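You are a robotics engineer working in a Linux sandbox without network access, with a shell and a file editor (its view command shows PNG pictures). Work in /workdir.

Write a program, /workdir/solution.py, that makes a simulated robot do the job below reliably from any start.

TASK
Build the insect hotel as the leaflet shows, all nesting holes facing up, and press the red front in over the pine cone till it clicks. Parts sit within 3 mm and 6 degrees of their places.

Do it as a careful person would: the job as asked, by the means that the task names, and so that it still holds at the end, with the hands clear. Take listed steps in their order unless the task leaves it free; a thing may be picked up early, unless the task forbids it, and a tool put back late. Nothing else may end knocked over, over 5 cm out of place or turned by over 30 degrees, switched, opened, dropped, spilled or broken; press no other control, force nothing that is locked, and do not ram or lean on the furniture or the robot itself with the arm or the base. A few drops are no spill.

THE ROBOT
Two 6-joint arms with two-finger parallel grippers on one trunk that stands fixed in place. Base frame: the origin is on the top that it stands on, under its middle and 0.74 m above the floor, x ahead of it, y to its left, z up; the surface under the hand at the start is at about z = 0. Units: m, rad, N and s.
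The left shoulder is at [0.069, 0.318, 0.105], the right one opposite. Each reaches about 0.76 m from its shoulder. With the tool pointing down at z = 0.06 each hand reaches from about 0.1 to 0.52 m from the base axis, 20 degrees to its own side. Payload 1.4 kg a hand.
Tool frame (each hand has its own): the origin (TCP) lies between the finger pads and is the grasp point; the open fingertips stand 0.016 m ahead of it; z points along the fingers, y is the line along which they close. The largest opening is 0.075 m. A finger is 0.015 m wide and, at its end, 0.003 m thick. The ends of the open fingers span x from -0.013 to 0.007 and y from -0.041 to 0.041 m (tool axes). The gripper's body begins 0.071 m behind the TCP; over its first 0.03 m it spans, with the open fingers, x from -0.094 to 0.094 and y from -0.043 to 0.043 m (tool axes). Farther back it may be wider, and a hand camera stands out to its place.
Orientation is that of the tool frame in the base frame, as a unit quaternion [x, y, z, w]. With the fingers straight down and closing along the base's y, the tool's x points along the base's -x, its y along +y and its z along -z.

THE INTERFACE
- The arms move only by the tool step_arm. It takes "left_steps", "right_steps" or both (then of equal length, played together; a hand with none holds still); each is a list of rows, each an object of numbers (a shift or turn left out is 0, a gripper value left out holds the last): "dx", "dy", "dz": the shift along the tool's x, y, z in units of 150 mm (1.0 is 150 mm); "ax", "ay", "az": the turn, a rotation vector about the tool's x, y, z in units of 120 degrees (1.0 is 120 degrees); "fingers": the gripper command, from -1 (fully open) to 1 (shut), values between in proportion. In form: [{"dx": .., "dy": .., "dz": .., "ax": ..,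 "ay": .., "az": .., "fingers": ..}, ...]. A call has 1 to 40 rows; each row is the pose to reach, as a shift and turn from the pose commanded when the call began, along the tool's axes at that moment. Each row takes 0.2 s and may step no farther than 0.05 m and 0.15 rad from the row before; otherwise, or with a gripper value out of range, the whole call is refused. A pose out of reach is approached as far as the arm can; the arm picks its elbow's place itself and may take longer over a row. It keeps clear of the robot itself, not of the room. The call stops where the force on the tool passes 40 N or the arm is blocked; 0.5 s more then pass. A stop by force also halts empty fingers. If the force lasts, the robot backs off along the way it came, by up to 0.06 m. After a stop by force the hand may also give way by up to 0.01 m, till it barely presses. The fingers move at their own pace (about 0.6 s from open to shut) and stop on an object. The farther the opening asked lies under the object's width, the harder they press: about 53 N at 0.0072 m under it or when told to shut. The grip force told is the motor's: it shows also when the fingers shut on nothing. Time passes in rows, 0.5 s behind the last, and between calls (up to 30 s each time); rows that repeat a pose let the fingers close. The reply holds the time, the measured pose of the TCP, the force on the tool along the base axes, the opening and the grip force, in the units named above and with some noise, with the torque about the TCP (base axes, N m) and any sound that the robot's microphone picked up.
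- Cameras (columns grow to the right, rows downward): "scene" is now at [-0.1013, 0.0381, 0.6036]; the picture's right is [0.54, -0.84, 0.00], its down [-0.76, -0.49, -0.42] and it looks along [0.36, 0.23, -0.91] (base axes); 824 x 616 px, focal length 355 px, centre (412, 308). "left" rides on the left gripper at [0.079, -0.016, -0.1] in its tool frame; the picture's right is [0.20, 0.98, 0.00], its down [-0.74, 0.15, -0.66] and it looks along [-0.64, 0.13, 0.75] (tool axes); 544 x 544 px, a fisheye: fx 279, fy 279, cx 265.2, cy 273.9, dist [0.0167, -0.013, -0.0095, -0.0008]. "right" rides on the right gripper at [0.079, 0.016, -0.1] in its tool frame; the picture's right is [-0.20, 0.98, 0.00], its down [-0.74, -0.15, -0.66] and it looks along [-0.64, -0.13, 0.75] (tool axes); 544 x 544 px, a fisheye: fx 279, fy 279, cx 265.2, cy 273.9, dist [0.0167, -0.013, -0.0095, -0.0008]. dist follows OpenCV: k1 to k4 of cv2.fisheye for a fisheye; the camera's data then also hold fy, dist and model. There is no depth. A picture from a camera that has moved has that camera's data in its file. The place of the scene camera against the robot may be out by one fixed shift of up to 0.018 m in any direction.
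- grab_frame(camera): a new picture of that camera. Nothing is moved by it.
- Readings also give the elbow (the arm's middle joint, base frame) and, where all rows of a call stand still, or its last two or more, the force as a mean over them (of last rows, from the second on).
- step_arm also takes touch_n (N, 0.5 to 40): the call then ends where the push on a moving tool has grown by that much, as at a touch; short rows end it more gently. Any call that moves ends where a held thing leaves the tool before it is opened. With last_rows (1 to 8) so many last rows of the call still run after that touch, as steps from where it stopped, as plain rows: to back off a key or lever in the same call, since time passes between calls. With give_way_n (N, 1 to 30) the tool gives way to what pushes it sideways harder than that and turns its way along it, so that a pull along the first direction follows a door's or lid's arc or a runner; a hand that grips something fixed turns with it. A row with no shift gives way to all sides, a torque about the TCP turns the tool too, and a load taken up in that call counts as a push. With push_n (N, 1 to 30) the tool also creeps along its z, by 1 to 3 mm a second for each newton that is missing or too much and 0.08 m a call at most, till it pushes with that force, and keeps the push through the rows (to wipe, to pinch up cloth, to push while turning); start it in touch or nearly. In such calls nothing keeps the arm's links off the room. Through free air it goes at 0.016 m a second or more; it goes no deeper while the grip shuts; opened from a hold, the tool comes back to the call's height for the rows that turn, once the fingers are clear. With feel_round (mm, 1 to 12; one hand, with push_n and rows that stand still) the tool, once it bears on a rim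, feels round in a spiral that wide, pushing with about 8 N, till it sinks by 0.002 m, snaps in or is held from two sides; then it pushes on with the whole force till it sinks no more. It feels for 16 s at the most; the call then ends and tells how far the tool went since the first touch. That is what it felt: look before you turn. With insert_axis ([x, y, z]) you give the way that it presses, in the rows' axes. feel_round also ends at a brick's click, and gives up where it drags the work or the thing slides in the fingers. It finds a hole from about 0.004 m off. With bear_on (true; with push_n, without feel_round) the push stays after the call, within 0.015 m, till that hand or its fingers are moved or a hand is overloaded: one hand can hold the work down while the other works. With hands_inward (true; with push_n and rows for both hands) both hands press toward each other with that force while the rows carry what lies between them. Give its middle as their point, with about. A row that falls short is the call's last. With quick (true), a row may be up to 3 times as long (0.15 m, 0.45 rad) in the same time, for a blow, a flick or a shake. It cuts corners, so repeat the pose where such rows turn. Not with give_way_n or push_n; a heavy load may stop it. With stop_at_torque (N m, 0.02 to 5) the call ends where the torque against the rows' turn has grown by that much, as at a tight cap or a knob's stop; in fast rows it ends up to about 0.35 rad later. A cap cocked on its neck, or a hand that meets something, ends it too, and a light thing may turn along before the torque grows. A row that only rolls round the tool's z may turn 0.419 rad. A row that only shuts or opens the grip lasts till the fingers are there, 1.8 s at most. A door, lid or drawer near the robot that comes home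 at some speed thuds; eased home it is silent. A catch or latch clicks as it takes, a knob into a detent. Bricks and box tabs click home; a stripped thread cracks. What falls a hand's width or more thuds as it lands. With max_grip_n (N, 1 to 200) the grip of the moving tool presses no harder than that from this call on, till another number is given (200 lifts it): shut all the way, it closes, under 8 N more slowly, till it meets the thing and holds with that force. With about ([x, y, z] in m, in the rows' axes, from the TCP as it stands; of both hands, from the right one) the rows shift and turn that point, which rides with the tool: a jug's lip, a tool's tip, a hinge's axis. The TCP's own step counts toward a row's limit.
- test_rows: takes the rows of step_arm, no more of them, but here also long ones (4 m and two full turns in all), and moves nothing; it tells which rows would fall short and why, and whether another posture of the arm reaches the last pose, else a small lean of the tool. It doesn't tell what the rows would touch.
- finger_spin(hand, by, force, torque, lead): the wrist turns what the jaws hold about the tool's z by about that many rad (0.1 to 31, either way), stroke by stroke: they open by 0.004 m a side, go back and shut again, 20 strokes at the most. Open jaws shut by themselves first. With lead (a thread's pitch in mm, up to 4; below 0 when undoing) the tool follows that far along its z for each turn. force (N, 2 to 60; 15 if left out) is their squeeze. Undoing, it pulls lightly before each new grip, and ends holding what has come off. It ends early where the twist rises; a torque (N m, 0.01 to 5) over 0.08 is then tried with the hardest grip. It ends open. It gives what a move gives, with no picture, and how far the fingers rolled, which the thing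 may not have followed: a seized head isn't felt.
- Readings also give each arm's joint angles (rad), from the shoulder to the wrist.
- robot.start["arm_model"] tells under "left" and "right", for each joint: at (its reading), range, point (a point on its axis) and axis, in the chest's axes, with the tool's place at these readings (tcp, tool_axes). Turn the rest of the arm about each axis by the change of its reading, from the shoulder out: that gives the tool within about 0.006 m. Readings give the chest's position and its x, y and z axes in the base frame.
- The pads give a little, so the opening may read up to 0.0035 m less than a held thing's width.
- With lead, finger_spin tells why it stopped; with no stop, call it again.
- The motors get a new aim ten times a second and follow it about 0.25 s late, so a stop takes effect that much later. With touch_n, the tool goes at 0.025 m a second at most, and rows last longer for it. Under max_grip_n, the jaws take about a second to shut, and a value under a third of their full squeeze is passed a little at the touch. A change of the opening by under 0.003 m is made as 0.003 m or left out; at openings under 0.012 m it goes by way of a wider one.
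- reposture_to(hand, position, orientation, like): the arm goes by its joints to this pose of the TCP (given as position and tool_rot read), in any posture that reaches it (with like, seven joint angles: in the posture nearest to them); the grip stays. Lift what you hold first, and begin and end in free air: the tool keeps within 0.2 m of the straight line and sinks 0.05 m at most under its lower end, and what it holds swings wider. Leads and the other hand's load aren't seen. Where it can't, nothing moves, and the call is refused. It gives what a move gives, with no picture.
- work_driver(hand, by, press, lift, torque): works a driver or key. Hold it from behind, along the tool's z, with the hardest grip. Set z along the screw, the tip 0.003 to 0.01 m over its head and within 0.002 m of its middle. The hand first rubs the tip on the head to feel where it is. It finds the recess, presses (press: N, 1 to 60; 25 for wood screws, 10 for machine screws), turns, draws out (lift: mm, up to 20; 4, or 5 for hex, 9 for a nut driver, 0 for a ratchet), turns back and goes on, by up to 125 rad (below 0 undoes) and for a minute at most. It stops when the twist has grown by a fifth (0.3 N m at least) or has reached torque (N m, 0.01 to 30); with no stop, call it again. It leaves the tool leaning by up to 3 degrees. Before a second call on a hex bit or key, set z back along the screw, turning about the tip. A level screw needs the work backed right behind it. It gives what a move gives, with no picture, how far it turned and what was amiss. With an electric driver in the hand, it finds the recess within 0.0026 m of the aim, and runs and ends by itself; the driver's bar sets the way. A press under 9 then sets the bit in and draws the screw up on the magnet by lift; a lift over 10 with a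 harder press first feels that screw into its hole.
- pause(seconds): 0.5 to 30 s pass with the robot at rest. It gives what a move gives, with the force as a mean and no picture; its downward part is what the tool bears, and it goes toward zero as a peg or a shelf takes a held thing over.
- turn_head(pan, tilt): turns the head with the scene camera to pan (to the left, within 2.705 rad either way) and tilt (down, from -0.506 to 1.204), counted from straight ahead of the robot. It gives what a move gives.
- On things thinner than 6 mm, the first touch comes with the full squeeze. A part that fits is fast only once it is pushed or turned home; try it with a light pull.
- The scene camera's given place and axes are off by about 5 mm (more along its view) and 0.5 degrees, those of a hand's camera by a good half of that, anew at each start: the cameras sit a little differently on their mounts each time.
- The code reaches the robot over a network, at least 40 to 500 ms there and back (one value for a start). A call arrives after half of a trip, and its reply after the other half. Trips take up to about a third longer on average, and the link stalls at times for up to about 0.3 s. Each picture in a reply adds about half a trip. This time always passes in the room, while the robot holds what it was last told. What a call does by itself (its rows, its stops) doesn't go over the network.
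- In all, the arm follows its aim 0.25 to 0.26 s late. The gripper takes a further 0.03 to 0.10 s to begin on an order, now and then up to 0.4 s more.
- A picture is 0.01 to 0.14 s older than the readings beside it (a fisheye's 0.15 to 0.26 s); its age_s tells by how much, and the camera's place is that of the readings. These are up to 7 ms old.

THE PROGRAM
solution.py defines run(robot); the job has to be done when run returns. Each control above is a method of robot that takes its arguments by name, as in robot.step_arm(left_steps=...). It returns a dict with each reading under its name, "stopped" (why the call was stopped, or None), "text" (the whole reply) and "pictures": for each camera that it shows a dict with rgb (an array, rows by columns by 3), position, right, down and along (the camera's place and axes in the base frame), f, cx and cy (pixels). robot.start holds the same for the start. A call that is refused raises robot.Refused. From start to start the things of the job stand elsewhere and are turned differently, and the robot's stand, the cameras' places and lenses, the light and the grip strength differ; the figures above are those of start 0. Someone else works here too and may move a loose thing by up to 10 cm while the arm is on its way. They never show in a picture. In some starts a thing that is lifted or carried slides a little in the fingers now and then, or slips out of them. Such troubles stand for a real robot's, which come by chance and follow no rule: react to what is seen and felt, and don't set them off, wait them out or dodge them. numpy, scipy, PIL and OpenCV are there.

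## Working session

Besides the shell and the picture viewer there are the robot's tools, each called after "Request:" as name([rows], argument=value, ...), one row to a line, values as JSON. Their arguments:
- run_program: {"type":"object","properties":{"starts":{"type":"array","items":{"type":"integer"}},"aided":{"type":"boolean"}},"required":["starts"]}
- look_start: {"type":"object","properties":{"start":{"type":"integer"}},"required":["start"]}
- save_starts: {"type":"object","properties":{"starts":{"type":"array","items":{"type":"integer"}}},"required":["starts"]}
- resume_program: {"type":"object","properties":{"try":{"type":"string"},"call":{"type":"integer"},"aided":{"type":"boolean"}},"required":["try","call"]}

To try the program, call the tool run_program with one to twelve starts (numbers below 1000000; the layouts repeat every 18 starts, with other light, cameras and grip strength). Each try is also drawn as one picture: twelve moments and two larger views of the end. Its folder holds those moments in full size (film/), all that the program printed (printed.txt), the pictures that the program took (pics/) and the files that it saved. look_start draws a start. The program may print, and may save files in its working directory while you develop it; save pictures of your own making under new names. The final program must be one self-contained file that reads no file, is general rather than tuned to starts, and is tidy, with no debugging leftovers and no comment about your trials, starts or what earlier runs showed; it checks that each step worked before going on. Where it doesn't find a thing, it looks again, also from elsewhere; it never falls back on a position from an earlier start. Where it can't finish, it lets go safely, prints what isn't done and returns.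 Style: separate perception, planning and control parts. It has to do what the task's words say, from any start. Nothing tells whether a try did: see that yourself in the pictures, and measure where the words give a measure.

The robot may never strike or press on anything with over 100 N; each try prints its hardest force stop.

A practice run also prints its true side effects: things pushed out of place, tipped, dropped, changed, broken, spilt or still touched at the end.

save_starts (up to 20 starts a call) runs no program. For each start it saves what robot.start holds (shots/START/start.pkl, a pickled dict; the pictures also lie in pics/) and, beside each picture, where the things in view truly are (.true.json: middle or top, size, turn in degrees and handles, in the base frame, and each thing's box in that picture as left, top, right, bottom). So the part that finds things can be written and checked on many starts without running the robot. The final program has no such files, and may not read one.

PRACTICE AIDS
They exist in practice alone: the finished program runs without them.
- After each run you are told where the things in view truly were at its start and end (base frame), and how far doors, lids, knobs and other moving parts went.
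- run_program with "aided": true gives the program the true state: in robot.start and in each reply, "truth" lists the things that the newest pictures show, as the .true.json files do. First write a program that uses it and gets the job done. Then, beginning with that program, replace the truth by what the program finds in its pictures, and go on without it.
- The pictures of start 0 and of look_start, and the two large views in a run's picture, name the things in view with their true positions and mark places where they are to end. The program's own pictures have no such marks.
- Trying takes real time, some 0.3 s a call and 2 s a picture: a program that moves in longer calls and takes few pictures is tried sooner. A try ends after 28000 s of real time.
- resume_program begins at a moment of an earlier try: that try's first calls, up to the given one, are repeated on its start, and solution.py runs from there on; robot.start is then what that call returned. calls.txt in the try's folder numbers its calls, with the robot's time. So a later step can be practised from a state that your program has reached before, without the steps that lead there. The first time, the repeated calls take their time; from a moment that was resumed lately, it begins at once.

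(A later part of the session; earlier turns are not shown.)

```bash
cd /workdir; cat src/b_kit.py
```

```text
# =============================================================================
# The shapes of the gripper and of the kit, in millimetres
# =============================================================================

SIDES = (1, -1)
FULL_OPENING = 75 * MM
PINCH = shift(-1 * MM, 0, 8 * MM)
FINGERTIPS = MM * np.array([(7.5, 0, 16), (-8, 0, 16)])


def finger_solids(opening, sections):
    """Both fingers from their cross-sections: (z, front x, back x, inner y, outer y)."""
    half = opening / 2 / MM
    return [Solid(MM * np.array([(x, side * (half + y), z) for z, front, back, inner, outer in pair
                                 for x in (front, back) for y in (inner, outer)]))
            for side in SIDES for pair in zip(sections, sections[1:])]


FINGER_LOOKS = [(12.5, 7.5, -8, 0, 1.9), (-13.8, 7.5, -27.9, 0.1, 6.4), (-48.5, 7.5, -54, 1.7, 20.6)]
FINGER_BULK = [(16, 7.5, -8, 0, 2.5), (-12, 7.5, -36, 0, 6.5), (-56, 7.5, -92, 0, 24)]
FINGER_RAIL = Shape([box((-100, 10), (-70, 70), (-90, -54))], spacing=1)
PALM = box((-97, 7), (-43, 43), (-100, -56))
CAMERA_BOX = Solid(MM * np.array([(x, y, z) for x, z in ((77, -100), (93, -84), (108, -98), (92, -115))
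                                  for y in (-38, 38)]))
CAMERA_BRACKET = box((-15, 92), (-20, 20), (-125, -105))
ARM_LINKS = [(joint, Shape([box(*sizes)], spacing=1)) for joint, sizes in (
    (1, ((-60, 35), (-48, 48), (-105, 35))), (2, ((-32, 32), (-45, 45), (-264, 35))),
    (3, ((-285, -150), (-56, 56), (-100, 35))), (3, ((-275, 35), (-42, 42), (-45, 35))),
    (4, ((-45, 105), (-38, 38), (-38, 74))))]
CAMERA_MAST = Shape([CAMERA_BOX, CAMERA_BRACKET], spacing=1)


@functools.lru_cache(maxsize=None)
def gripper_shape(opening):
    """What of the gripper stands in the way of its own camera."""
    return Shape(finger_solids(opening, FINGER_BULK) + [box((-100, 10), (-70, 70), (-200, -54))], spacing=1)


MAT_TOP, FLOOR, RIM, APEX, GABLE_BASE = 12, 20, 72, 158.1, 67
ROOF_WALL, DOVETAIL = 14.2, 74.2


def along_roof(side, from_apex, inward):
    """A point of the hotel's left (1) or right (-1) roof wall."""
    return APEX - (from_apex + inward) / 2 ** 0.5, side * (from_apex - inward) / 2 ** 0.5


def hotel_shape():
    """The frame. Its origin lies on the table under the middle of its box, x points to the gable."""
    walls, length, inner_apex = (FLOOR, RIM), (APEX - GABLE_BASE) * 2 ** 0.5, APEX - ROOF_WALL * 2 ** 0.5
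    solids = [prism([(-67, -91), (-67, 91), (67, 91), (67, -91), (APEX, 0)], MAT_TOP, FLOOR),
              prism([(126, inner_apex - 126), (126, 126 - inner_apex), (inner_apex, 0)], 13, 66),
              prism([(APEX, 0), (APEX + 6.4, 6.4), (APEX + 6.4, -6.4), (APEX + 12.8, 0)], MAT_TOP, 91.5)]
    for side in SIDES:
        solids += [box((59 * side, 67 * side), (-91, 91), walls), box((-59, 59), (83 * side, 91 * side), walls),
                   prism([(67, 40 * side), (67, (inner_apex - 67) * side), (inner_apex - 40, 40 * side)], 13, 66)]
        for half in SIDES:
            solids += [box((55 * side, 66 * side), (5 * half, 90 * half), walls),
                       box((5 * half, 66 * half), (79 * side, 90 * side), walls)]
        for outline in ([(7, 7), (ROOF_WALL, ROOF_WALL), (length - ROOF_WALL, ROOF_WALL), (length - 7, 7)],
                        [(0, 0), (7, 7), (DOVETAIL - 13.5, 7), (DOVETAIL - 10, 0)],
                        [(length, 0), (length - 7, 7), (DOVETAIL + 13.5, 7), (DOVETAIL + 10, 0)]):
            solids.append(prism([along_roof(side, *point) for point in outline], *walls))
    return Shape(solids)


def tray_shape():
    """The mat with the hotel's jig, the tube rack and the stands for the boards, in the jig's axes."""
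    solids = [box((-84, 195), (-400, 400), (0, MAT_TOP)), box((-78.5, -68.5), (-79, 79), (MAT_TOP, 24))]
    solids += [box(xs, (149, 371), (MAT_TOP, 19)) for xs in ((-71, -63), (-37, -3), (23, 31))]
    solids += [box((-70, 30), ys, (MAT_TOP, 19)) for ys in ((149, 157), (183, 217), (243, 277), (303, 337), (363, 371))]
    for side in SIDES:
        solids.append(box((-64, 15), (92.5 * side, 102.5 * side), (MAT_TOP, 24)))
        solids += [box(xs, (y + 5.3 * side, y + 15.3 * side), (MAT_TOP, 23))
                   for xs in ((53, 72), (138, 157)) for y in (-165, -225, -290, -355)]
    return Shape(solids, spacing=5 * MM)


HOTEL, TRAY = hotel_shape(), tray_shape()
HOTEL_IN_JIG = Shape(HOTEL.solids + TRAY.solids, spacing=4 * MM)
HOTEL_BULK = Shape([prism(HOTEL.solids[0].corners[::2, :2] / MM, 0, RIM)], spacing=1)
HOTEL_COLOUR, KEY_COLOUR, SCALES_COLOUR, ANY_PART = (29, 47, 0.22), (12, 50, 0.2), (-5, 30, 0.18), (-16, 190, 0.2)
WORK_AREA = np.array([(-0.2, 0.2), (-0.545, 0.5)])
BACKDROP = [box((244 + 0.42 * height, 600), (-700, 700), (0, height + 20)) for height in range(0, 330, 20)]

UPRIGHT, ON_ITS_SIDE, ON_ITS_FACE, UPSIDE_DOWN = np.eye(4), turn(1, np.pi / 2), turn(0, np.pi / 2), turn(0, np.pi)


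class Kind:
    """A sort of part. In its own axes z is up as it sits in the hotel.

    `colour` is a range of hue (degrees) and the least saturation, `turns` the number of its
    symmetries about z, `rests` the ways it can lie, the likely ones first. Each of its `grips` is a closing axis,
    the width across it, the point to pinch, a cost and the number of turns of the hand; the tool may
    come from any side. It is carried with a light `squeeze`, so that it isn't flung if it slips.
    `clarity` is the share of its outline that a picture should confirm.
    """

    def __init__(self, name, shape, colour, turns, rests, grips, weight=0.3, squeeze=10, clarity=0.65, scaly=False,
                 first_pitch=0, marks=None, marked_face=(0, 0, 1), lookalikes=(UPRIGHT, UPSIDE_DOWN)):
        self.name, self.shape, self.colour, self.rests, self.squeeze = name, shape, colour, rests, squeeze
        self.weight, self.clarity, self.round = weight, clarity, turns > 2
        self.symmetries = turn(2, np.arange(turns) * 2 * np.pi / turns)
        self.bottom, self.top = shape.corners[:, 2].min(), shape.corners[:, 2].max()
        points = np.random.default_rng(0).uniform(shape.corners.min(axis=0), shape.corners.max(axis=0), (4000, 3))
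        points = points[shape.distance(points) < -2.2 * MM]
        self.inside = points[spread_out(points, 0, 30)]
        self.scaly, self.marks = scaly, marks and [MM * np.array(points) for points in marks]
        self.marked_face, self.lookalikes = marked_face, np.array(lookalikes)
        pitches = np.arange(first_pitch, 360, 10) * DEG
        closing = {0: turn(2, np.pi / 2), 1: np.eye(4), 2: turn(0, np.pi / 2)}
        grasps = [(make_pose(MM * np.array(point)) @ closing[axis] @ turn(2, yaw) @ turn(1, np.pi - pitch) @ inverse(PINCH),
                   width * MM, cost)
                  for axis, width, point, cost, yaws in grips
                  for yaw in np.arange(yaws) * 2 * np.pi / yaws for pitch in pitches]
        points = np.vstack([shape.points, points[:800]])
        grasps = [grasp for grasp in grasps if self._fits_the_hand(points, *grasp[:2])]
        self.grasps, self.widths, self.grasp_costs = (np.array(column) for column in zip(*grasps))
        behind_the_pads = [(20 * MM * side, 0, -5 * MM) for side in SIDES]
        self.at_thin_edge = (self.widths < 9 * MM) & (shape.distance(apply(self.grasps, behind_the_pads)) > 0).all(axis=1)

    def period(self, rest):
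        """The turn about the vertical after which the part, resting so, has the same outline."""
        return 2 * np.pi / len(self.symmetries) if abs(rest[2, 2]) > 0.5 else np.pi * (1 if len(self.shape.solids) == 1 else 2)

    def mismatch(self, poses, reference):
        """Roughly how far the part's outline in these poses lies from that in the reference pose."""
        distance, angle = gap(poses, reference)
        return distance + self.shape.radius * angle

    def _fits_the_hand(self, points, grasp, width):
        points = apply(inverse(grasp), points)
        off_axis = (grasp @ PINCH)[0, 3]
        if self.round and off_axis > MM and grasp[0, 2] > -0.6:
            return False
        return (min(solid.distance(points).min() for solid in (PALM, CAMERA_BOX)) > 8 * MM
                and gripper_shape(round(width + 2 * MM, 3)).distance(points).min() > 0)


def block_shape(xs, ys, holes):
    return Shape([box((-xs / 2, xs / 2), (-ys / 2, ys / 2), (-34, 34))], holes)


def divider_kind(name, length, notch):
    """A divider with its notch in the upper (1) or the lower (-1) half."""
    solids = [box((-length / 2, length / 2), (-4.7, 4.7), (-26 * notch, 0))]
    solids += [box((5 * side, length / 2 * side), (-4.7, 4.7), (0, 26 * notch)) for side in SIDES]
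    grips = [(1, 9.4, (x, 0, 10), abs(x) / 60, 1) for x in ((-20, 20, -42, 42) if notch > 0 else (0, -55, 55))]
    grips += [(2, 52, (x * side, 7, 0), x / 20, 2) for x in (20, length / 2 - 14) for side in SIDES]
    return Kind(name, Shape(solids), (24, 48, 0.17), 2, [UPRIGHT, ON_ITS_FACE, ON_ITS_SIDE], grips, squeeze=14)


def front_shape():
    slots = [(-20, -40, 40), (-9, 13, 34.8), (-9, -34.8, -13), (16.8, -10.8, 10.8)]
    return Shape([prism([(-29, -70), (-29, 70), (41, 0)], -2, 2), prism([(-21, -51), (-21, 51), (30, 0)], -4.7, 0),
                  turned_body([(8, 2), (8, 18)], sides=16)] + [box((x - 1.8, x + 1.8), ys, (0, 2.05)) for x, *ys in slots])


def board_shape():
    return Shape([box((-72.5, 72.5), (-4.3, 4.3), (-39.5, 39.5)),
                  prism([(-9.75, -4.3), (9.75, -4.3), (-13.25, -11.3), (13.25, -11.3)], -31.5, 20)])


BLOCK_HOLES = [(x * side, -5.5 * side, 34, radius) for side in SIDES
               for x, radius in ((-17, 2.6), (-4, 3.6), (8, 2.1), (18, 1.7))]
BRICK_HOLES = [(11.6 * (i - 1.5), 11.6 * (j - 2.5), 34, 2.75) for i in range(4) for j in range(6)]

TUBE = Kind("bamboo tube", Shape([turned_body([(11.8, -34), (11.8, 34)])], [(0, 0, 34, 6.8)]),
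            (39, 64, 0.27), 24, [UPRIGHT, ON_ITS_SIDE],
            [(1, 24, (0, 0, 28), 0, 1)] + [(1, 24, (x, 0, 23 * end), x * x / 60, 2) for x in (4, 7) for end in SIDES]
            + [(2, 68, (2, 0, 0), 2, 2)], squeeze=8,
            marks=[[(radius * np.cos(a), radius * np.sin(a), 34) for a in np.arange(12) * 30 * DEG] for radius in (2, 9)])
BLOCK = Kind("drilled block", block_shape(49, 24, BLOCK_HOLES), (21, 36, 0.27), 2, [UPRIGHT, ON_ITS_SIDE, ON_ITS_FACE],
             [(0, 49, (0, 0, 28), 0, 1), (1, 24, (0, 0, 28), 0, 1)] + [(0, 49, (0, 4, z), 0.3, 2) for z in (22, -22)]
             + [(1, 24, (12 * side, 0, z), 0.4, 1) for side in SIDES for z in (22, -18)] + [(2, 68, (0, 4, 0), 1, 2)],
             marks=[[hole[:3] for hole in BLOCK_HOLES if hole[3] > 2.5], [(x, 0, 34) for x in (-21, -11, 11, 21)]])
BRICK = Kind("nesting brick", block_shape(49, 73, BRICK_HOLES), (10, 23, 0.3), 2, [UPRIGHT, ON_ITS_SIDE, ON_ITS_FACE],
             [(0, 49, (0, 0, 27), 0, 1), (0, 49, (0, 0, 14), 0.3, 1), (2, 68, (0, 0, 0), 1, 2)]
             + [(0, 49, (0, 16 * side, 16), 0.4, 1) for side in SIDES],
             marks=[[hole[:3] for hole in BRICK_HOLES], [(11.6 * i, 11.6 * j, 34) for i in range(-1, 2) for j in range(-2, 3)]],
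             lookalikes=turn(0, np.arange(4) * np.pi / 2), weight=3.2, squeeze=30)
BUNDLE = Kind("reed bundle", Shape([turned_body([(23.5, -34), (23.5, 34)])]), (35, 58, 0.25), 24,
              [UPRIGHT, ON_ITS_SIDE], [(1, 47.5, (0, 0, 27), 0, 1), (1, 47.5, (0, 0, -15), 0.3, 1)], clarity=0.43)
CONE = Kind("pine cone",
            Shape([turned_body([(10, -20.5), (19.3, -14), (21, -4), (18.3, 6), (13.3, 15), (7.7, 20.5)], sides=16)]),
            (10, 38, 0.18), 24, [UPRIGHT, turn(1, 73 * DEG), turn(1, 113 * DEG)], [(1, 41, (0, 0, 0), 0, 1)],
            scaly=True, first_pitch=5)
SHORT_DIVIDER, LONG_DIVIDER = divider_kind("short divider", 117, 1), divider_kind("long divider", 165, -1)
FRONT = Kind("red front", front_shape(), (-16, 9, 0.4), 1, [UPRIGHT], [(1, 16, (0, 0, 15), 0, 12)])
BOARD = Kind("roof board", board_shape(), (80, 185, 0.2), 1,
             [UPRIGHT, ON_ITS_FACE, inverse(ON_ITS_FACE), ON_ITS_SIDE, inverse(ON_ITS_SIDE), UPSIDE_DOWN],
             [(1, 8.6, (x, 0, z), abs(x) / 80, 2) for x, z in ((0, 34), (-35, 28), (35, 28))]
             + [(1, 8.6, (x * side, 0, z), 4, 2) for x, z in ((65, 0), (35, -32)) for side in SIDES]
             + [(0, 26.5, (0, -16, -3), 1, 2), (2, 51.5, (0, -14, -5.75), 1, 2)], squeeze=14, clarity=0.45,
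             marks=[[(x, -4.3, 27) for x in (-6, -2, 2, 6)], [(5 * side, -11.3, z) for side in SIDES for z in (-8, 2, 12)]],
             marked_face=(0, -1, 0), lookalikes=(UPRIGHT, turn(2, np.pi), turn(1, np.pi), UPSIDE_DOWN))
KINDS = [FRONT, BOARD, BRICK, LONG_DIVIDER, SHORT_DIVIDER, BUNDLE, TUBE, BLOCK, CONE]


class Seat:
    """A part's place in the hotel and the way into it.

    The fits are tighter than the arm is exact, so each way in leads a corner of the part (`lead`,
    in the part's axes) into the opening and then slides it along walls or neighbours, against which
    the soft arm gives way. A step of `way` is that corner's shift in x and y, its height over the
    rim, and the part's lean toward x and y and its turn, in degrees. The part ends `depth` under
    the rim; where the fingers find no room it may be let go up to `drop` higher. It may be off by
    `slack` as long as it lacks the neighbours that will push it into place. `hand` is the tool's
    orientation where only one lets the fingers in.
    """

    def __init__(self, kind, x, y, way, lead=None, yaw=0, depth=RIM - FLOOR, drop=0, slack=4.5, hand=None):
        self.kind, self.depth, self.drop, self.slack, self.hand = kind, depth * MM, drop * MM, slack * MM, hand
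        self.lead = make_pose(MM * np.array(lead)) if lead else shift(z=kind.bottom)
        self.pose = level_pose(x * MM, y * MM, (RIM - depth) * MM - self.lead[2, 3], yaw * DEG)
        self.way = np.array([self.step(*step) for step in way])
        self.above = shift(z=20 * MM) @ self.way[0]
        self.home = self.step(way[-1][0] / 2, way[-1][1] / 2, -depth)

    def step(self, x, y, height, lean_x=0, lean_y=0, yaw=0):
        change = [x * MM, y * MM, height * MM + self.depth, -lean_y * DEG, lean_x * DEG, yaw * DEG]
        return self.pose @ nudged(self.lead, change) @ inverse(self.lead)


def divider_seat(kind, length, yaw):
    """One end, turned so that an edge leads, slides along the wall into its groove. Then the other end seeks its own."""
    way = [(9, -4, 4, -7, 0, 10), (9, -4, -5, -7, 0, 10), (-2, -4, -5, -7, 0, 10), (-2, 7, -5, -7, 0, 10),
           (-7, 2, -5, -7, 0, 6), (-7, -3, -5, -6), (-6, 0, -5, 1), (-6, 0, -5, 1, 0, 3.5), (-6, 0, -5, 1, 0, -3.5),
           (-5, 0, -7, 1), (-3, 3 if yaw else -3, -16)]
    return Seat(kind, 0, 0, way, (-length / 2, 0, -26), yaw)


def corner_tube_seat(far, left):
    way = [(-3 * far, -19 * left, 5), (-3 * far, -19 * left, -12), (2 * far, -14 * left, -12),
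           (3 * far, 4 * left, -14)]
    return Seat(TUBE, -29.85 + 12.55 * far, 41.85 + 24.75 * left, way, drop=20)


def block_seat(place):
    """Each block but the first comes in along the one before it, with its lower edge against it."""
    aside, lean = (-5, 3) if place else (5, 0)
    way = [(4, 5, 4, -11, lean), (4, aside, 4, -11, lean), (4, aside, -5, -11, lean), (-7, aside, -5, -11, lean),
           (-5, aside, -15, 0, lean), (-2, -4, -15)]
    return Seat(BLOCK, -29.85, -66.6 + 24.5 * place, way, (-24.5, 0, -34), drop=20)


def board_seat(side):
    """The board finds the roof wall and the ridge post, then its key slides over into the groove."""
    eave = -side
    way = [(4 * eave, 6, 3.5), (-5 * eave, -5, 3.5), (-4 * eave, -5, -4.5, 8 * eave), (10 * eave, -6, -4.5, 8 * eave),
           (9 * eave, -7, -5, 6 * eave, 0, 1.5), (9 * eave, -7, -6, 6 * eave, 0, -1.5), (6 * eave, -5, -9), (0, -3, -16)]
    return Seat(BOARD, *along_roof(side, DOVETAIL, -4.5), way, (13 * eave, -11, -31.5), -90 + 45 * side)


SEATS = [
    divider_seat(SHORT_DIVIDER, 117, 0),
    divider_seat(LONG_DIVIDER, 165, 90),
    *[corner_tube_seat(far, left) for left in SIDES for far in SIDES],
    Seat(TUBE, -42.4, 41.85, [(12.5, 0, 5), (12.5, 0, -12), (-4, 0, -14)], drop=20),
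    Seat(TUBE, -17.3, 41.85, [(13, 0, 5), (-5, 0, 5), (-4, 0, -12), (3, 0, -14)], drop=20),
    *[block_seat(place) for place in range(3)],
    Seat(BRICK, 29.85, 41.85,
         [(4, -4, 4, -12, 9), (4, -4, -6, -12, 9), (-8, 4, -6, -12, 9), (-5, 8, -6, -12, 9), (-7, 7, -8, -3, 2), (-4, 4, -16)],
         (-24.5, 36.5, -34), drop=20),
    Seat(BUNDLE, 29.85, -29.4, [(6, -5, 4, -15), (6, -5, -8, -15), (-4, -5, -8, -15), (-5, -5, -16), (0, 5, -16)],
         (-23.5, 0, -34), drop=20),
    Seat(TUBE, 17.3, -66.6, [(3, -6, 5), (3, 3, 5), (3, 3, -12), (-4, -4, -14)], drop=20),
    Seat(TUBE, 42.4, -66.6, [(6, -6, 5), (5, 6, 5), (-5, 4, 5), (-5, 3, -12), (-4, -4, -13), (3, -4, -14)], drop=20),
    Seat(CONE, 96, 0, [(0, 0, 5), (0, 0, -14)], drop=13, slack=3.5, hand=turn(1, 155 * DEG)),
    Seat(FRONT, 96.3, 0, [(-5, 0, 4, 10), (-5, 0, -4, 10), (6, 4, -4, 10), (7, -4, -4, 10), (7, 0, -4, 8),
                          (7, 0, -4, 2, 0, 1.5), (7, 0, -4, -1, 0, -1.5), (4, 0, -5)], (41, 0, -2), depth=3.3),
    board_seat(1),
    board_seat(-1),
]
```

```bash
cd /workdir; python dev/cone10.py; cat src/c3_scene.py; grep -n "cone\|scaly" src/c4_finder.py src/d2_planner.py src/d1_room.py src/c1_view.py
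```

```text
            table t-b | shut t-b  | above t-b z | in t-b      | in b-want | free-in | end | hotel shift
130 l |  -0.2   1.4 |  -0.2   1.7 |   0.8   0.0 -0.3 |   0.5   0.9  0.5 |  -0.5   0.1 z10.5 |   0.0  -1.0 |  -0.0  -0.0 |   0.5  -0.9 0 0 0
130 l |  -2.6   1.2 |  -2.6   0.8 |  -0.3   0.3  2.0 |  -0.7  -0.6  1.5 |   0.7  -0.4 z14.5 |  -3.0   2.0 |  -3.0   1.0 |   1.7  -0.2 0 1 0
130 l |  -2.0   1.3 |  -1.9   1.1 |   0.3  -0.6  2.2 |   0.2  -0.7  1.6 |   0.8  -0.3 z14.5 |   1.0   1.0 |   2.0  -0.0 |   2.5  -0.0 0 1 0
130 l |   0.0  -1.0 |   0.1   0.8 |   2.9  -0.1  2.0 |   3.3  -0.3  1.1 |   0.7   0.3 z14.5 |   1.0   0.0 |   5.0  -0.0 |   3.4  -0.0 1 1 0
131 l |  -0.3   2.6 |  -0.5   2.6 |  -2.1   0.6  2.1 |  -2.4   0.2  2.1 |  -0.6  -0.2 z15.5 |   0.0   0.0 |  -3.0   0.0 |  -0.3  -0.0 0 1 0
131 l |  -0.2   1.5 |   0.3   1.3 |  -0.7   0.6  1.1 |  -1.1  -0.1  0.8 |  -0.9  -0.9 z14.5 |   2.0  -1.0 |  -0.0  -2.0 |   0.2   0.2 0 1 0
131 l |  -0.2   0.5 |  -0.2  -0.2 |   0.6  -0.6  2.0 |   1.5  -0.2  2.0 |  -0.5  -0.8 z15.5 |   4.0  -1.0 |   5.0  -2.0 |   1.2   0.0 1 1 0
132 r |   0.3   1.0 |   0.4   1.6 |   0.4  -0.6 -5.6 |   1.8  -0.6 -7.5 |   1.2  -0.4 z 5.5 |   3.0   0.0 |   6.0  -1.0 |   1.6  -1.3 2 3 0
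133 l |   1.2   0.7 |   1.2   0.3 |  -0.6   0.4  0.8 |  -0.2  -0.5  0.4 |   0.2   0.5 z13.5 |   1.0   0.0 |   1.0   0.0 |  -0.7   0.1 0 1 0
133 l |   1.5  -1.1 |   1.5  -0.6 |   0.5  -0.4  0.4 |   0.5  -0.1  0.8 |  -0.5   0.1 z13.5 |   1.0  -1.0 |   1.0  -1.0 |   0.7   0.6 0 0 0
133 l |   1.9  -0.6 |   0.9  -0.5 |   0.2  -0.3  1.3 |   1.1  -0.7  1.0 |  -0.1  -0.3 z14.5 |   4.0   0.0 |   5.0  -1.0 |   1.6   0.8 4 4 0
134 l |   0.9   1.9 |   1.2   2.1 |  -1.3  -0.0  1.1 |  -0.8  -0.5  1.1 |   0.8   0.5 z14.5 |   3.0   2.0 |   3.0   2.0 |  -1.0   0.7 0 1 0
135 l |   1.2   0.8 |   2.2   1.0 |   1.3   0.4  1.3 |   1.6   0.9  1.7 |  -0.6  -0.9 z15.5 |   3.0   2.0 |   4.0   2.0 |   0.4   0.8 0 1 0
136 r |  -0.8   1.1 |  -1.4   1.1 |   2.0   0.1 -1.4 |   2.1  -0.6 -0.2 |   0.9  -0.4 z13.5 |   1.0   0.0 |   4.0  -1.0 |   2.6  -1.4 1 1 0
137 l |  -0.3   0.8 |  -0.2   0.7 |  -0.0   0.6  1.0 |  -0.0   0.5  1.0 |   1.0  -0.5 z14.5 |   0.0  -1.0 |   1.0  -1.0 |   0.1  -0.3 0 1 0
137 l |  -0.7   1.1 |  -1.3   1.4 |  -1.0  -0.3  1.7 |  -1.5   0.2  1.9 |  -0.5  -0.2 z15.5 |   1.0   0.0 |  -1.0  -0.0 |   1.1  -0.2 0 1 0
137 l |  -0.2  -2.5 |  -0.0  -2.3 |   0.1   0.0  2.2 |   0.8   0.1  2.6 |   0.2  -0.1 z15.5 |   0.0   0.0 |   1.0  -0.0 |   2.3  -0.2 1 1 0
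137 l |  -0.3   1.3 |  -0.8   1.6 |   1.5  -0.1  2.3 |   1.1  -0.3  3.0 |  -0.1  -0.7 z15.5 |   0.0   0.0 |   1.0  -1.0 |   3.0   0.1 0 0 0
137 l |  -0.7   1.0 |  -0.8   1.5 |   1.5  -0.6  1.4 |   1.4  -0.4  2.4 |  -0.4  -0.6 z15.5 |   0.0   0.0 |   1.0  -1.0 |   3.6  -0.2 0 0 0
138 l |  -0.9   1.1 |  -0.0   0.9 |  -0.5   0.5  1.6 |   0.2   1.5  1.3 |  -0.2  -1.5 z15.5 |   0.0   0.0 |  -0.0  -0.0 |  -0.0  -0.3 0 1 0
138 l |  -2.4   1.0 |  -2.2   0.7 |  -1.2   0.8  2.3 |  -1.0   0.9  3.3 |   0.0  -0.9 z17.5 |   2.0   0.0 |   1.0  -0.0 |   0.9   0.0 0 1 0
144 l |   0.5   0.6 |  -0.1   0.7 |   1.8   0.6 -0.5 |   1.6  -1.4 -0.4 |  -0.6  -0.6 z12.5 |   0.0   0.0 |   1.0  -2.0 |   0.5  -0.4 1 1 0


class Thing:
    """One part. `seat` is set once it sits in the hotel, `ends_known` once it is clear which way round it is."""

    def __init__(self, kind, pose):
        self.kind, self.pose = kind, pose
        self.seat, self.troubles = None, 0
        self.ends_known = kind.marks is None and kind is not CONE

    def turn_right_way_round(self, views, scene, lead=1.0):
        """Takes on the likeliest of the poses that differ only in where the holes or the key are.

        Returns those that the views don't rule out.
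        """
        poses, others = self.pose @ self.kind.lookalikes, scene.shapes(self)
        verdicts = np.array([-1.0 if pose[2, 2] < -0.9 and scene.is_in_a_stand(pose)
                             else shows_marks(self.kind, pose, views, others) for pose in poses])
        second, best = np.sort(verdicts)[-2:]
        self.pose, self.ends_known = poses[verdicts.argmax()], best >= max(1, second + 0.5) or second <= -lead < best
        if self.ends_known:
            views = best_views(views, self.kind.shape, self.pose, others)
            self.pose = Fit(self.kind.shape, self.pose, views, spread(2 * MM, 0.02), 6, others).pose
        return poses[verdicts > -1]

    @property
    def position(self):
        return self.pose[:3, 3]

    @property
    def corners(self):
        return apply(self.pose, self.kind.shape.corners)


class Scene:
    """All that is known about what stands where. `lost_at` tells for a kind of part where one was last lost."""

    ROBOT = [box((-130, 30), (-32, 32), (0, 750)), turned_body([(60, 0), (60, 60)])]
    ROBOT += [turned_body([(46, 0), (46, 140)], (60, y)) for y in (-300, 300)]
    ROBOT += [box((22, 98), (y - 102, y + 102), (0, 12)) for y in (-300, 300)]

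    def __init__(self, hotel):
        self.jig = self.hotel = hotel
        self.robot = np.eye(4)
        self.things, self.lost_at = [], {}

    def move_hotel(self, pose):
        for thing in self.things:
            if thing.seat:
                thing.pose = pose @ inverse(self.hotel) @ thing.pose
        self.hotel = pose

    def shapes(self, without=None):
        return [(HOTEL, self.hotel)] + [(thing.kind.shape, thing.pose) for thing in self.things if thing is not without]

    def bodies(self, without=None):
        """The corners of each convex body that an arm must keep off."""
        groups = [(self.ROBOT, self.robot), (TRAY.solids + BACKDROP, self.jig)]
        groups += [(shape.solids, pose) for shape, pose in self.shapes(without)]
        return [apply(pose, solid.corners) for solids, pose in groups for solid in solids]

    def occupied(self, points, depth, hotel=HOTEL_BULK):
        """Which points lie this deep in something."""
        shapes = [(hotel, self.hotel), (TRAY, self.jig), *self.shapes()[1:]]
        return np.any([shape.distance(apply(inverse(pose), points)) < -depth for shape, pose in shapes], axis=0)

    def off_the_mat(self, points):
        """How far the points lie beside the mat; negative over it."""
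        local, corners = apply(inverse(self.jig), points)[..., :2], TRAY.solids[0].corners[:, :2]
        return np.maximum(corners.min(axis=0) - local, local - corners.max(axis=0)).max(axis=-1)

    def ground(self, points):
        """The height of table, mat, rack or stands under these points."""
        local, heights = apply(inverse(self.jig), points)[..., :2], np.zeros(points.shape[:-1])
        for solid in TRAY.solids:
            low, high = solid.corners.min(axis=0), solid.corners.max(axis=0)
            heights[np.all((local > low[:2]) & (local < high[:2]), axis=-1)] = high[2]
        return heights

    def slope(self, point, radius):
        """A level vector toward where the ground around the point is higher; zero if it is even."""
        ring = apply(turn(2, np.arange(24) * 15 * DEG), [[1.0, 0, 0]])[:, 0]
        return (self.ground(point + radius * ring) @ ring).round(6)

    def is_in_a_stand(self, pose):
        beside = apply(pose, MM * np.array([(42 * end, 9 * side, -30 * pose[2, 2]) for end in SIDES for side in SIDES]))
        return np.mean(self.ground(beside) > (MAT_TOP + 9) * MM) >= 0.5

    def is_at_the_hotel(self, thing):
        """Whether the part is in the hotel, on it, or where a roof board is to go."""
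        x, y, _ = apply(inverse(self.hotel), thing.position)
        return HOTEL_BULK.distance(np.array([x, y, 0.03])) < (25 if x > GABLE_BASE * MM else 10) * MM

    def sits_well(self, thing, pose):
        """Whether a part in this pose would be in its seat."""
        error = inverse(self.hotel @ thing.seat.pose) @ pose
        return np.linalg.norm(error[:2, 3]) < thing.seat.slack and error[2, 3] < 4 * MM and error[2, 2] > np.cos(8 * DEG)

    def empty_seats(self):
        return [seat for seat in SEATS if not any(thing.seat is seat for thing in self.things)]

    def loose(self, kind=None):
        return [thing for thing in self.things if not thing.seat and kind in (None, thing.kind)]

    def missing(self, kind):
        return sum(seat.kind is kind for seat in SEATS) - sum(thing.kind is kind for thing in self.things)


def grid(xs, ys, step):
    """Points at z = 0 that fill a rectangle."""
    return np.stack(np.meshgrid(np.arange(*xs, step), np.arange(*ys, step), [0.0]), axis=-1).reshape(-1, 3)


def table_colours(view, points):
    """The colours with which these points of the table show."""
    pixels = view.project(points[view.shows(points)]).astype(int)
    return view.rgb[pixels[:, 1], pixels[:, 0]].astype(float)


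def white_of(colours):
    """The bare table's colour, from samples of which some lie in shadow or on other things."""
    colours = colours[colours.min(axis=1) >= np.percentile(colours.min(axis=1), 40)] + 1
    return np.median(colours / colours[:, 1:2], axis=0) * np.median(colours[:, 1])


def find_hotel(view):
    """The hotel's pose on the table as the scene camera shows it, or None."""
    view.white = white_of(table_colours(view, grid((0.05, 0.16), (-0.2, 0.2), 0.01)))
    places = grid((0.15, 0.55), (-0.5, 0.5), 0.01)
    inside = grid((-0.06, 0.1), (-0.08, 0.09), 0.02) + [0, 0, 0.045]
    wooden = has_colour(view.tints(places[:, None] + inside), HOTEL_COLOUR).mean(axis=1)
    for _ in range(4):
        place = places[(wooden >= wooden.max() - 0.03) & (np.linalg.norm(places - places[wooden.argmax()], axis=1) < 0.08)]
        fit = search(HOTEL, make_pose(place.mean(axis=0)), [view], spread((0.02, 0.02, 0.01), (0.01, 0.01, 0.12)), tries=10)
        if fit.support > 0.5:
            return level_pose(*fit.pose[:2, 3], 0, yaw_of(fit.pose))
        wooden[np.linalg.norm(places - place.mean(axis=0), axis=1) < 0.1] = 0
    return None


def find_mount(views, opening, mount):
    """A hand camera's pose in the tool's axes, from where the fingers show in its views."""
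    views = [copy.copy(view) for view in views]
    for view in views:
        view.pose, view.blockers = mount, [(FINGER_RAIL, np.eye(4), 0.0)]
    fingers = Shape(finger_solids(opening, FINGER_LOOKS), spacing=2 * MM)
    return inverse(search(fingers, np.eye(4), views, spread(3 * MM, 0.005), tries=4).pose) @ mount


def arm_blockers(arm, camera):
    """The parts of an arm, as things that stand in a camera's way."""
    frames, gripper = arm.model.frames(arm.angles), gripper_shape(round(arm.opening, 3))
    blockers = [(shape, frames[joint], 5 * MM) for joint, shape in ARM_LINKS]
    if camera == arm.hand:
        return blockers + [(gripper, frames[-1], 1.5 * MM)]
    return blockers + [(gripper, frames[-1], 3 * MM), (CAMERA_MAST, frames[-1], 5 * MM)]
src/c4_finder.py:57:def cone_axis(middle, views, others):
src/c4_finder.py:58:    """The direction from the pine cone's smooth base to its tip: the one round which its scales run in rings."""
src/c4_finder.py:74:def fit_cone(scene, place, views, others):
src/c4_finder.py:75:    """The fit of the pine cone near a place. It is nearly a ball, so its scales have to tell how it lies."""
src/c4_finder.py:78:    x, y, z = cone_axis(fit.pose[:3, 3], views, others)
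src/c4_finder.py:158:        fits = [fit_cone(self.scene, poses[0, :3, 3], views, others)] if kind is CONE else []
src/c4_finder.py:164:        if not kind.scaly and (fit.support < 0.75 if slope.any() else 0.35 < fit.support < 0.5):
src/c1_view.py:45:        """The view in which to fit such a part: for a scaly one, one that shows its silhouette only."""
src/c1_view.py:46:        if not kind.scaly:
src/c1_view.py:50:        mask = cv2.GaussianBlur(120.0 * has_colour(tints, kind.colour) + 120.0 * looks_scaly(tints), (0, 0), 2)
src/c1_view.py:132:def looks_scaly(tints):
src/c1_view.py:133:    """Tells the cone from the wood around it."""
src/c1_view.py:139:    return np.where(looks_scaly(tints) if kind.scaly else has_colour(tints, kind.colour), 1.0, 0.4 * has_colour(tints, ANY_PART))
```

```bash
cd /workdir; cat src/c1_view.py; cat dev/lib.py; cat dev/hooks.py
```

```text
# =============================================================================
# Perception
# =============================================================================

class View:
    """A picture with its lens, the camera's pose and the things known to stand in its way.

    A hand's view also keeps the arm's `angles`, the `certainty` of its pose and, once measured, its pose `in_hotel`.
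    """

    def __init__(self, picture):
        axes = np.array([picture["right"], picture["down"], picture["along"]], float).T
        self.pose = make_pose(picture["position"], Rotation.from_matrix(axes).as_matrix())
        self.rgb = np.asarray(picture["rgb"], np.uint8)
        self.focal = np.array([picture["f"], picture.get("fy", picture["f"])], float)
        self.centre = np.array([picture["cx"], picture["cy"]], float)
        self.fisheye = np.array(picture["dist"], float) if picture.get("model") == "fisheye" else None
        self.blockers = []
        self.angles = self.certainty = self.in_hotel = None
        self.white = np.full(3, 180.0)

    @functools.lru_cache(maxsize=8)
    def channels(self):
        """Brightness and two colour differences."""
        red, green, blue = cv2.split(self.rgb.astype(np.float32))
        return cv2.merge([cv2.GaussianBlur(0.3 * red + 0.5 * green + 0.2 * blue, (0, 0), 0.6),
                          cv2.GaussianBlur(red - green, (0, 0), 0.9),
                          cv2.GaussianBlur(0.5 * (red + green) - blue, (0, 0), 0.9)])

    @functools.lru_cache(maxsize=8)
    def smoothed(self):
        return cv2.GaussianBlur(self.rgb, (0, 0), 1.0)

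    def colours(self, points):
        """Red, green and blue where the points show, with the table taken as white."""
        pixels = np.clip(self.project(points).round().astype(int), 0, np.array(self.rgb.shape[1::-1]) - 1)
        return self.smoothed()[pixels[..., 1], pixels[..., 0]] / self.white

    def tints(self, points):
        return tints_of(self.colours(points))

    def for_edges_of(self, kind):
        """The view in which to fit such a part: for a scaly one, one that shows its silhouette only."""
        if not kind.scaly:
            return self
        view = copy.copy(self)
        tints = tints_of(cv2.GaussianBlur(self.rgb / self.white, (0, 0), 1.5))
        mask = cv2.GaussianBlur(120.0 * has_colour(tints, kind.colour) + 120.0 * looks_scaly(tints), (0, 0), 2)
        view.rgb = np.dstack([mask.astype(np.uint8)] * 3)
        return view

    @property
    def eye(self):
        return self.pose[:3, 3]

    def project(self, points):
        local = (points - self.eye) @ self.pose[:3, :3]
        if self.fisheye is None:
            return self.centre + self.focal * local[..., :2] / np.maximum(local[..., 2:], 1e-3)
        radius = np.maximum(np.hypot(local[..., 0], local[..., 1]), 1e-9)
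        angle = np.minimum(np.arctan2(radius, local[..., 2]), 1.4)
        bent = angle * np.polyval([*self.fisheye[::-1], 1.0], angle ** 2)
        return self.centre + self.focal * local[..., :2] * (bent / radius)[..., None]

    def contains(self, pixels, border=4):
        size = np.array(self.rgb.shape[1::-1])
        inside = np.all((pixels >= border) & (pixels < size - 1 - border), axis=-1)
        if self.fisheye is not None:
            inside &= np.linalg.norm(pixels - self.centre, axis=-1) < 1.07 * self.focal[0] - border
        return inside

    def shows(self, points, others=()):
        """Which points lie in the picture and not behind a blocker or another (shape, pose)."""
        shown = self.contains(self.project(points))
        for shape, pose, grown in [*self.blockers, *((shape, pose, 0.7 * MM) for shape, pose in others)]:
            back = inverse(pose)
            eye = apply(back, self.eye)
            local = apply(back, points)
            near = shown & (np.linalg.norm(np.cross(eye, unit(local - eye)), axis=1) < shape.radius + grown)
            if near.any():
                shown[near] = ~shape.hides(local[near], eye, grown)
        return shown

    def in_line_with(self, points, clouds):
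        """Which of these points in the picture show within the outline of one of the clouds of points."""
        covered = np.zeros(self.rgb.shape[:2], np.uint8)
        for pixels in map(self.project, clouds):
            if self.contains(pixels).any():
                cv2.fillConvexPoly(covered, cv2.convexHull(pixels[self.contains(pixels)].astype(np.int32)), 1)
        columns, rows = self.project(points).astype(int).T
        return covered[rows, columns] > 0

    def outline(self, shape, pose, others=()):
        """The shape's visible edge samples: indices, points, pixels and normals in the picture."""
        chosen = shape.visible(apply(inverse(pose), self.eye))
        chosen = chosen[self.shows(apply(pose, shape.points[chosen]), others)]
        points = apply(pose, shape.points[chosen])
        pixels = self.project(points)
        along = self.project(points + 0.1 * MM * shape.tangents[chosen] @ pose[:3, :3].T) - pixels
        return chosen, points, pixels, unit(along)[:, ::-1] * [1, -1]

    def edge_strength(self, pixels, normals, reach):
        """The contrast across each edge sample at whole pixel steps from -reach to reach."""
        steps = np.arange(-reach - 0.5, reach + 1)[None, :, None]
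        line = pixels[:, None] + steps * normals[:, None]
        along = (normals[:, ::-1] * [1, -1])[:, None]
        profile = sum(sample(self.channels(), line + side * along) for side in (-1.5, 0, 1.5)) / 3
        return np.linalg.norm(np.diff(profile, axis=1), axis=2)

    @functools.lru_cache(maxsize=6)
    def edge_map(self, blur):
        """Where there are edges and how they run: their normals at the doubled angle, blurred."""
        dy, dx = np.gradient(self.channels(), axis=(0, 1))
        xx, yy, xy = (dx * dx).sum(axis=2), (dy * dy).sum(axis=2), (dx * dy).sum(axis=2)
        return cv2.GaussianBlur(np.dstack([xx - yy, 2 * xy]) / (xx + yy + 100.0)[..., None], (0, 0), blur)


def tints_of(colours):
    """Hue, saturation and value."""
    if not colours.size:
        return colours
    return cv2.cvtColor(colours.astype(np.float32).reshape(1, -1, 3), cv2.COLOR_RGB2HSV).reshape(colours.shape)


def has_colour(tints, colour):
    lowest, highest, palest = colour
    return ((tints[..., 0] - lowest) % 360 <= highest - lowest) & (tints[..., 1] >= palest) & (tints[..., 2] > 0.05)


def looks_scaly(tints):
    """Tells the cone from the wood around it."""
    return has_colour(tints, SCALES_COLOUR) & (tints[..., 2] < 0.6)


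def likeness(tints, kind):
    """One for the colour of such a part, zero for the grey of table and mat, and a share for what may be any part."""
    return np.where(looks_scaly(tints) if kind.scaly else has_colour(tints, kind.colour), 1.0, 0.4 * has_colour(tints, ANY_PART))


def sample(image, pixels):
    """The image's values at a two-dimensional array of pixels."""
    return cv2.remap(image, pixels.astype(np.float32), None, cv2.INTER_LINEAR, borderMode=cv2.BORDER_REPLICATE)


class EdgeMatches:
    """The edges that a picture shows near the outline of a shape."""

    FAINTEST = 2.0

    def __init__(self, view, shape, pose, reach, others=()):
        self.view = view
        self.chosen, points, self.pixels, self.normals = view.outline(shape, pose, others)
        self.local = shape.points[self.chosen]
        sight = apply(inverse(pose), view.eye) - self.local
        crease = np.sum(sight * shape.first[self.chosen], axis=1) * np.sum(sight * shape.second[self.chosen], axis=1) > 0
        self.worth = np.where(shape.on_hole[self.chosen], 0.05, np.where(crease, 0.35, 1.0))
        if not len(points):
            return
        strength = view.edge_strength(self.pixels, self.normals, reach + 1)
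        before, here, after = strength[:, :-2], strength[:, 1:-1], strength[:, 2:]
        peak = (here >= before) & (here > after) & (here > self.FAINTEST)
        fraction = 0.5 * (after - before) / np.maximum(2 * here - before - after, 1e-6)
        self.offsets = np.arange(-reach, reach + 1) + np.where(peak, fraction, 0.0)
        self.salience = peak * here ** 2 / (here ** 2 + 25.0) * np.sqrt(here / strength.max(axis=1, keepdims=True).clip(1e-6))
        moved = view.project(points[:, None] + 0.1 * MM * np.eye(3)) - self.pixels[:, None]
        self.pull = np.sum(moved * self.normals[:, None], axis=2) / (0.1 * MM)

    def residuals(self, pose, tolerance):
        """For each sample the way to its likeliest edge (pixels), that edge's weight, and the Jacobian."""
        points = apply(pose, self.local)
        moved = np.sum((self.view.project(points) - self.pixels) * self.normals, axis=1)
        gaps = self.offsets - moved[:, None]
        weights = self.salience / (1 + (gaps / tolerance) ** 2) ** 2
        best = np.arange(len(gaps)), weights.argmax(axis=1)
        return gaps[best], weights[best], np.hstack([self.pull, np.cross(points - pose[:3, 3], self.pull)])


class Fit:
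    """A shape's pose, fitted to the edges in some views.

    `prior` is the information that ties it to `expected`. `support` is the share of the outline
    that the pictures confirm, `count` the number of samples in view, `information` what they tell.
    """

    NOISE = 0.8

    def __init__(self, shape, pose, views, prior, reach=6, others=(), expected=None):
        expected = pose if expected is None else expected
        self.pose, self.support, self.count, self.information = pose, 0.0, 0, np.zeros((6, 6))
        for reach in [step for step in (24, 12, 6, 3) if step <= reach] + [2]:
            matches = [EdgeMatches(view, shape, self.pose, reach, others) for view in views]
            matches = [match for match in matches if len(match.chosen)]
            if not matches:
                self.support, self.count = 0.0, 0
                return
            for tolerance in reach * np.array([0.8, 0.6, 0.45, 0.45]):
                gaps, weights, jacobian = self._stack(matches, tolerance)
                weighted = jacobian.T * weights / (self.NOISE * max(1.0, reach / 3)) ** 2
                self.information = weighted @ jacobian
                pull = weighted @ gaps - prior @ difference(self.pose, expected)
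                self.pose = nudged(self.pose, np.linalg.solve(self.information + prior, pull))
        weights = self._stack(matches, 1.8)[1]
        self.support, self.count = np.average(weights, weights=np.concatenate([m.worth for m in matches])), len(weights)

    def _stack(self, matches, tolerance):
        return [np.concatenate(column) for column in zip(*(m.residuals(self.pose, tolerance) for m in matches))]


def edge_score(view, shape, poses, blur, others=()):
    """How well the picture's edges run along the shape's outline, for a stack of similar poses."""
    chosen, _, _, normals = view.outline(shape, poses[0], others)
    stride = 1 + len(chosen) // 150
    chosen, normals = chosen[::stride], normals[::stride]
    if len(chosen) < 8:
        return np.zeros(len(poses))
    points = shape.points[chosen] @ poses[:, :3, :3].transpose(0, 2, 1) + poses[:, None, :3, 3]
    doubled = np.stack([normals[:, 0] ** 2 - normals[:, 1] ** 2, 2 * normals[:, 0] * normals[:, 1]], axis=1)
    return np.sum(sample(view.edge_map(blur), view.project(points)) * doubled, axis=2).mean(axis=1)


def search(shape, pose, views, prior, others=(), tries=6, samples=4000):
    """The best fit among all poses that the prior allows."""
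    changes = np.random.default_rng(0).multivariate_normal(np.zeros(6), np.linalg.inv(prior), samples)
    changes[0] = 0
    poses = nudged(pose, changes)
    scores = sum(edge_score(view, shape, poses, 4.0, others) for view in views)
    fits = [Fit(shape, start, views, prior, 12, others, pose) for start in poses[np.argsort(-scores)[:tries]]]
    return max(fits, key=lambda fit: fit.support)
import glob,pickle,sys,time,json,os
os.environ.setdefault('OMP_NUM_THREADS','1'); os.environ.setdefault('OPENBLAS_NUM_THREADS','1')
for _f in sorted(glob.glob('/workdir/src/*.py')): exec(compile(open(_f).read(),_f,'exec'))
np.set_printoptions(precision=2,suppress=True,linewidth=200)
OFF={0:(.35,.25),1:(.4,.2),7:(.4,.2),13:(.4,.2),4:(.4,.1),8:(.4,.1),11:(.4,.1),12:(.4,.1),16:(.4,-.05),10:(.4,-.1),6:(.4,-.2)}
def true_hotel(s): o=OFF.get(s%18,(.4,0)); return shift(o[0]-.105,o[1]+.02)
BYNAME={k.name:k for k in KINDS}
def draw(v,items,sc=1,gam=1):
    im=cv2.resize((255*(v.rgb/255.)**gam).astype(np.uint8),None,fx=sc,fy=sc,interpolation=cv2.INTER_CUBIC)
    for n,it in enumerate(items):
        for u in v.outline(*it)[2]: cv2.circle(im,tuple((((u+.5)*sc-.5)*16).round().astype(int)),8,[(0,255,255),(255,0,255),(0,255,0),(0,0,255)][n%4],-1,cv2.LINE_AA,4)
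    return np.ascontiguousarray(im[...,::-1])
def sheet(ims,cols,out='/workdir/view/a.png'):
    h,w=max(i.shape[0] for i in ims),max(i.shape[1] for i in ims); ims=[np.pad(i,((0,h-i.shape[0]),(0,w-i.shape[1]),(0,0))) for i in ims]
    while len(ims)%cols: ims.append(ims[0]*0)
    cv2.imwrite(out,np.vstack([np.hstack(ims[i:i+cols]) for i in range(0,len(ims),cols)]))
_SH={}
def load_view(f):
    d=pickle.load(open(f,'rb')); v=View.__new__(View); v.__dict__=d; v.rgb=cv2.imdecode(d['rgb'],-1); bl=[]
    for cs,p,g in d['blockers']:
        k=np.vstack(cs).tobytes()
        if k not in _SH: _SH[k]=Shape([Solid(c) for c in cs],spacing=1)
        bl.append((_SH[k],p,g))
    v.blockers=bl; return v
def rundir(s,n=None): return sorted(glob.glob('/workdir/runs/%s_start%d'%('%03d'%n if n else '*',s)))[-1]
def survey_dir(s): return rundir(s,9 if s in(0,5) else 10 if s in(2,3,4,6,7,8,9) else 11)
def run_hotel(d):
    w=[l for l in open(d+'/log.txt') if ' hotel <' in l][0].split('<')[1].split(); return level_pose(float(w[0])*MM,float(w[1])*MM,0,float(w[3][3:])*DEG)
def load_run(d): return run_hotel(d),[load_view(f) for f in sorted(glob.glob(d+'/views/*.pkl'))]
exec(open('/workdir/dev/hooks.py').read().split('def log')[0])
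VERB=[os.environ.get('V')]
def log(*a):
    if VERB[0]: print(*map(_fmt,a))
def all_truth(s,V,H):
    out=[]
    for v in V[::-1]:
        for t in v.truth or []:
            if t['name'] in [*BYNAME,'gable front'] and not any(o['name']==t['name'] and np.linalg.norm(np.subtract(o['centre'],t['centre']))<.01 for o in out): out.append(dict(t))
    for t in out: t['p']=apply(H@inverse(true_hotel(s)),t['centre']); t['kind']=BYNAME.get(t['name'],FRONT)
    return out
def repose(H,V):
    for v in V[17:]:
        f=Fit(TRAY,H,[v],carried(spread(2*MM,.006),v.pose,H),12,[(HOTEL,H)]); log('    marks tray',f.support,f.count)
        if f.support>.4: v.pose=H@inverse(f.pose)@v.pose
class FakeRobot:
    def __init__(s,n): s.start=pickle.load(open('/workdir/shots/%d/start.pkl'%n,'rb'))
    def grab_frame(s,camera): return s.start
def fake_shop(s):
    shop=Workshop(FakeRobot(s)); shop.scene=sc=Scene(true_hotel(s)); M=true_hotel(s)@inverse(run_hotel(survey_dir(s)))
    for n,p in pickle.load(open('/workdir/dev/scene%d.pkl'%s,'rb')):
        p=M@p; k=BYNAME[n]
        if k is BOARD and p[0,0]<0: p=p@turn(2,np.pi)
        if abs(p[2,2])<.5 and sc.off_the_mat(apply(p,[0,0,.03]))<sc.off_the_mat(p[:3,3]): p=p@UPSIDE_DOWN
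        sc.things.append(Thing(k,p))
    while sc.missing(TUBE): sc.things.append(Thing(TUBE,make_pose({0:(.3,.649,.046),7:(.245,.57,.046)}[s])))
    return shop

import pickle,time,os,traceback,sys
_T0=time.time(); _S=dict(calls=0,views=[],truth={},last=None,n=0)
def _fmt(a):
    if isinstance(a,np.ndarray) and a.shape==(4,4):
        z=a[:3,2]; return '<%.1f %.1f %.1f yaw%.1f lean%.1f,%.1f%s>'%(*(a[:3,3]*1e3),np.degrees(yaw_of(a)),*np.degrees(np.arcsin(np.clip(z[:2],-1,1))),'' if z[2]>.3 else ' LYING' if z[2]>-.3 else ' DOWN')
    if isinstance(a,np.ndarray): return '['+' '.join(('%.1f' if abs(a).max(initial=0)>3.2 else '%.2f')%x for x in a.ravel())+']'
    return '%.3g'%a if isinstance(a,(float,np.floating)) else str(a)
def log(*a):
    with open('log.txt','a') as f: print('%4d %4.0f'%(_S['calls'],time.time()-_T0),*map(_fmt,a),file=f)
def trace_call(arm,n):
    r=arm.reply; x=[f'{k}: {v}' for k,v in r.items() if v and not k.startswith(('left_','right_','left joints','right joints','chest','head','time','text','truth','pictures','stops so far','stopped in'))]
    if x: log('  !',arm.hand,n,*x)
def keep_view(view,cam):
    view.n=_S['n']; _S['n']+=1; view.cam=cam; view.truth=_S['last'].get('truth'); view.call=_S['calls']; _S['views'].append(view); flush_views(18 if view.n<19 else 1)
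def flush_views(keep=0):
    os.makedirs('views',exist_ok=True)
    while len(_S['views'])>keep:
        v=_S['views'].pop(0); d=dict(v.__dict__); d['blockers']=[([s.corners for s in b[0].solids],b[1],b[2]) for b in v.blockers]; d['rgb']=cv2.imencode('.png',v.rgb)[1]; pickle.dump(d,open('views/%03d.pkl'%v.n,'wb'))
class _Rec:
    def __init__(s,r): s.r=r; s.start=r.start; s.Refused=r.Refused
    def __getattr__(s,n):
        def f(**k):
            _S['calls']+=1; r=getattr(s.r,n)(**k); _S['last']=r; return r
        return f
_run=run
def run(robot):
    try: _run(_Rec(robot))
    except BaseException: log(traceback.format_exc()); raise
    finally:
        import resource; flush_views(); log('end cpu',time.process_time(),'MB',resource.getrusage(0).ru_maxrss//1024)
_START=int(os.getcwd().split('start')[-1]) if 'start' in os.getcwd() else 0
_OFF={0:(.35,.25),1:(.4,.2),7:(.4,.2),13:(.4,.2),4:(.4,.1),8:(.4,.1),11:(.4,.1),12:(.4,.1),16:(.4,-.05),10:(.4,-.1),6:(.4,-.2)}.get(_START%18,(.4,0))
PICK={}
def chosen_seats(shop):
    _S['shop']=shop; e=shop.scene.empty_seats; shop.scene.empty_seats=lambda:[s for s in e() if SEATS.index(s) in PICK.get(_START,range(99))]
def true_state(thing):
    T=_S['last'].get('truth') or []; sc=_S['shop'].scene; k=thing.kind
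    H=shift(_OFF[0]-.105,_OFF[1]+.02); mid=(k.shape.corners.min(0)+k.shape.corners.max(0))/2
    p=apply(H@inverse(sc.jig)@thing.pose,mid); c=[t for t in T if t['name']==k.name or k is FRONT and t['name']=='gable front']
    if not c: return ''
    b=min(c,key=lambda t:np.linalg.norm(t['centre']-p)); h=[t for t in T if t['name']=='insect hotel case']
    return 'TRUE-believed %s tilt %s %s'%(_fmt((b['centre']-p)*1e3),b['tilt'],h and (_fmt((h[0]['centre']-H[:3,3])*1e3),h[0].get('turn',h[0].get('yaw'))))
def STEPWISE(seat): return False
```

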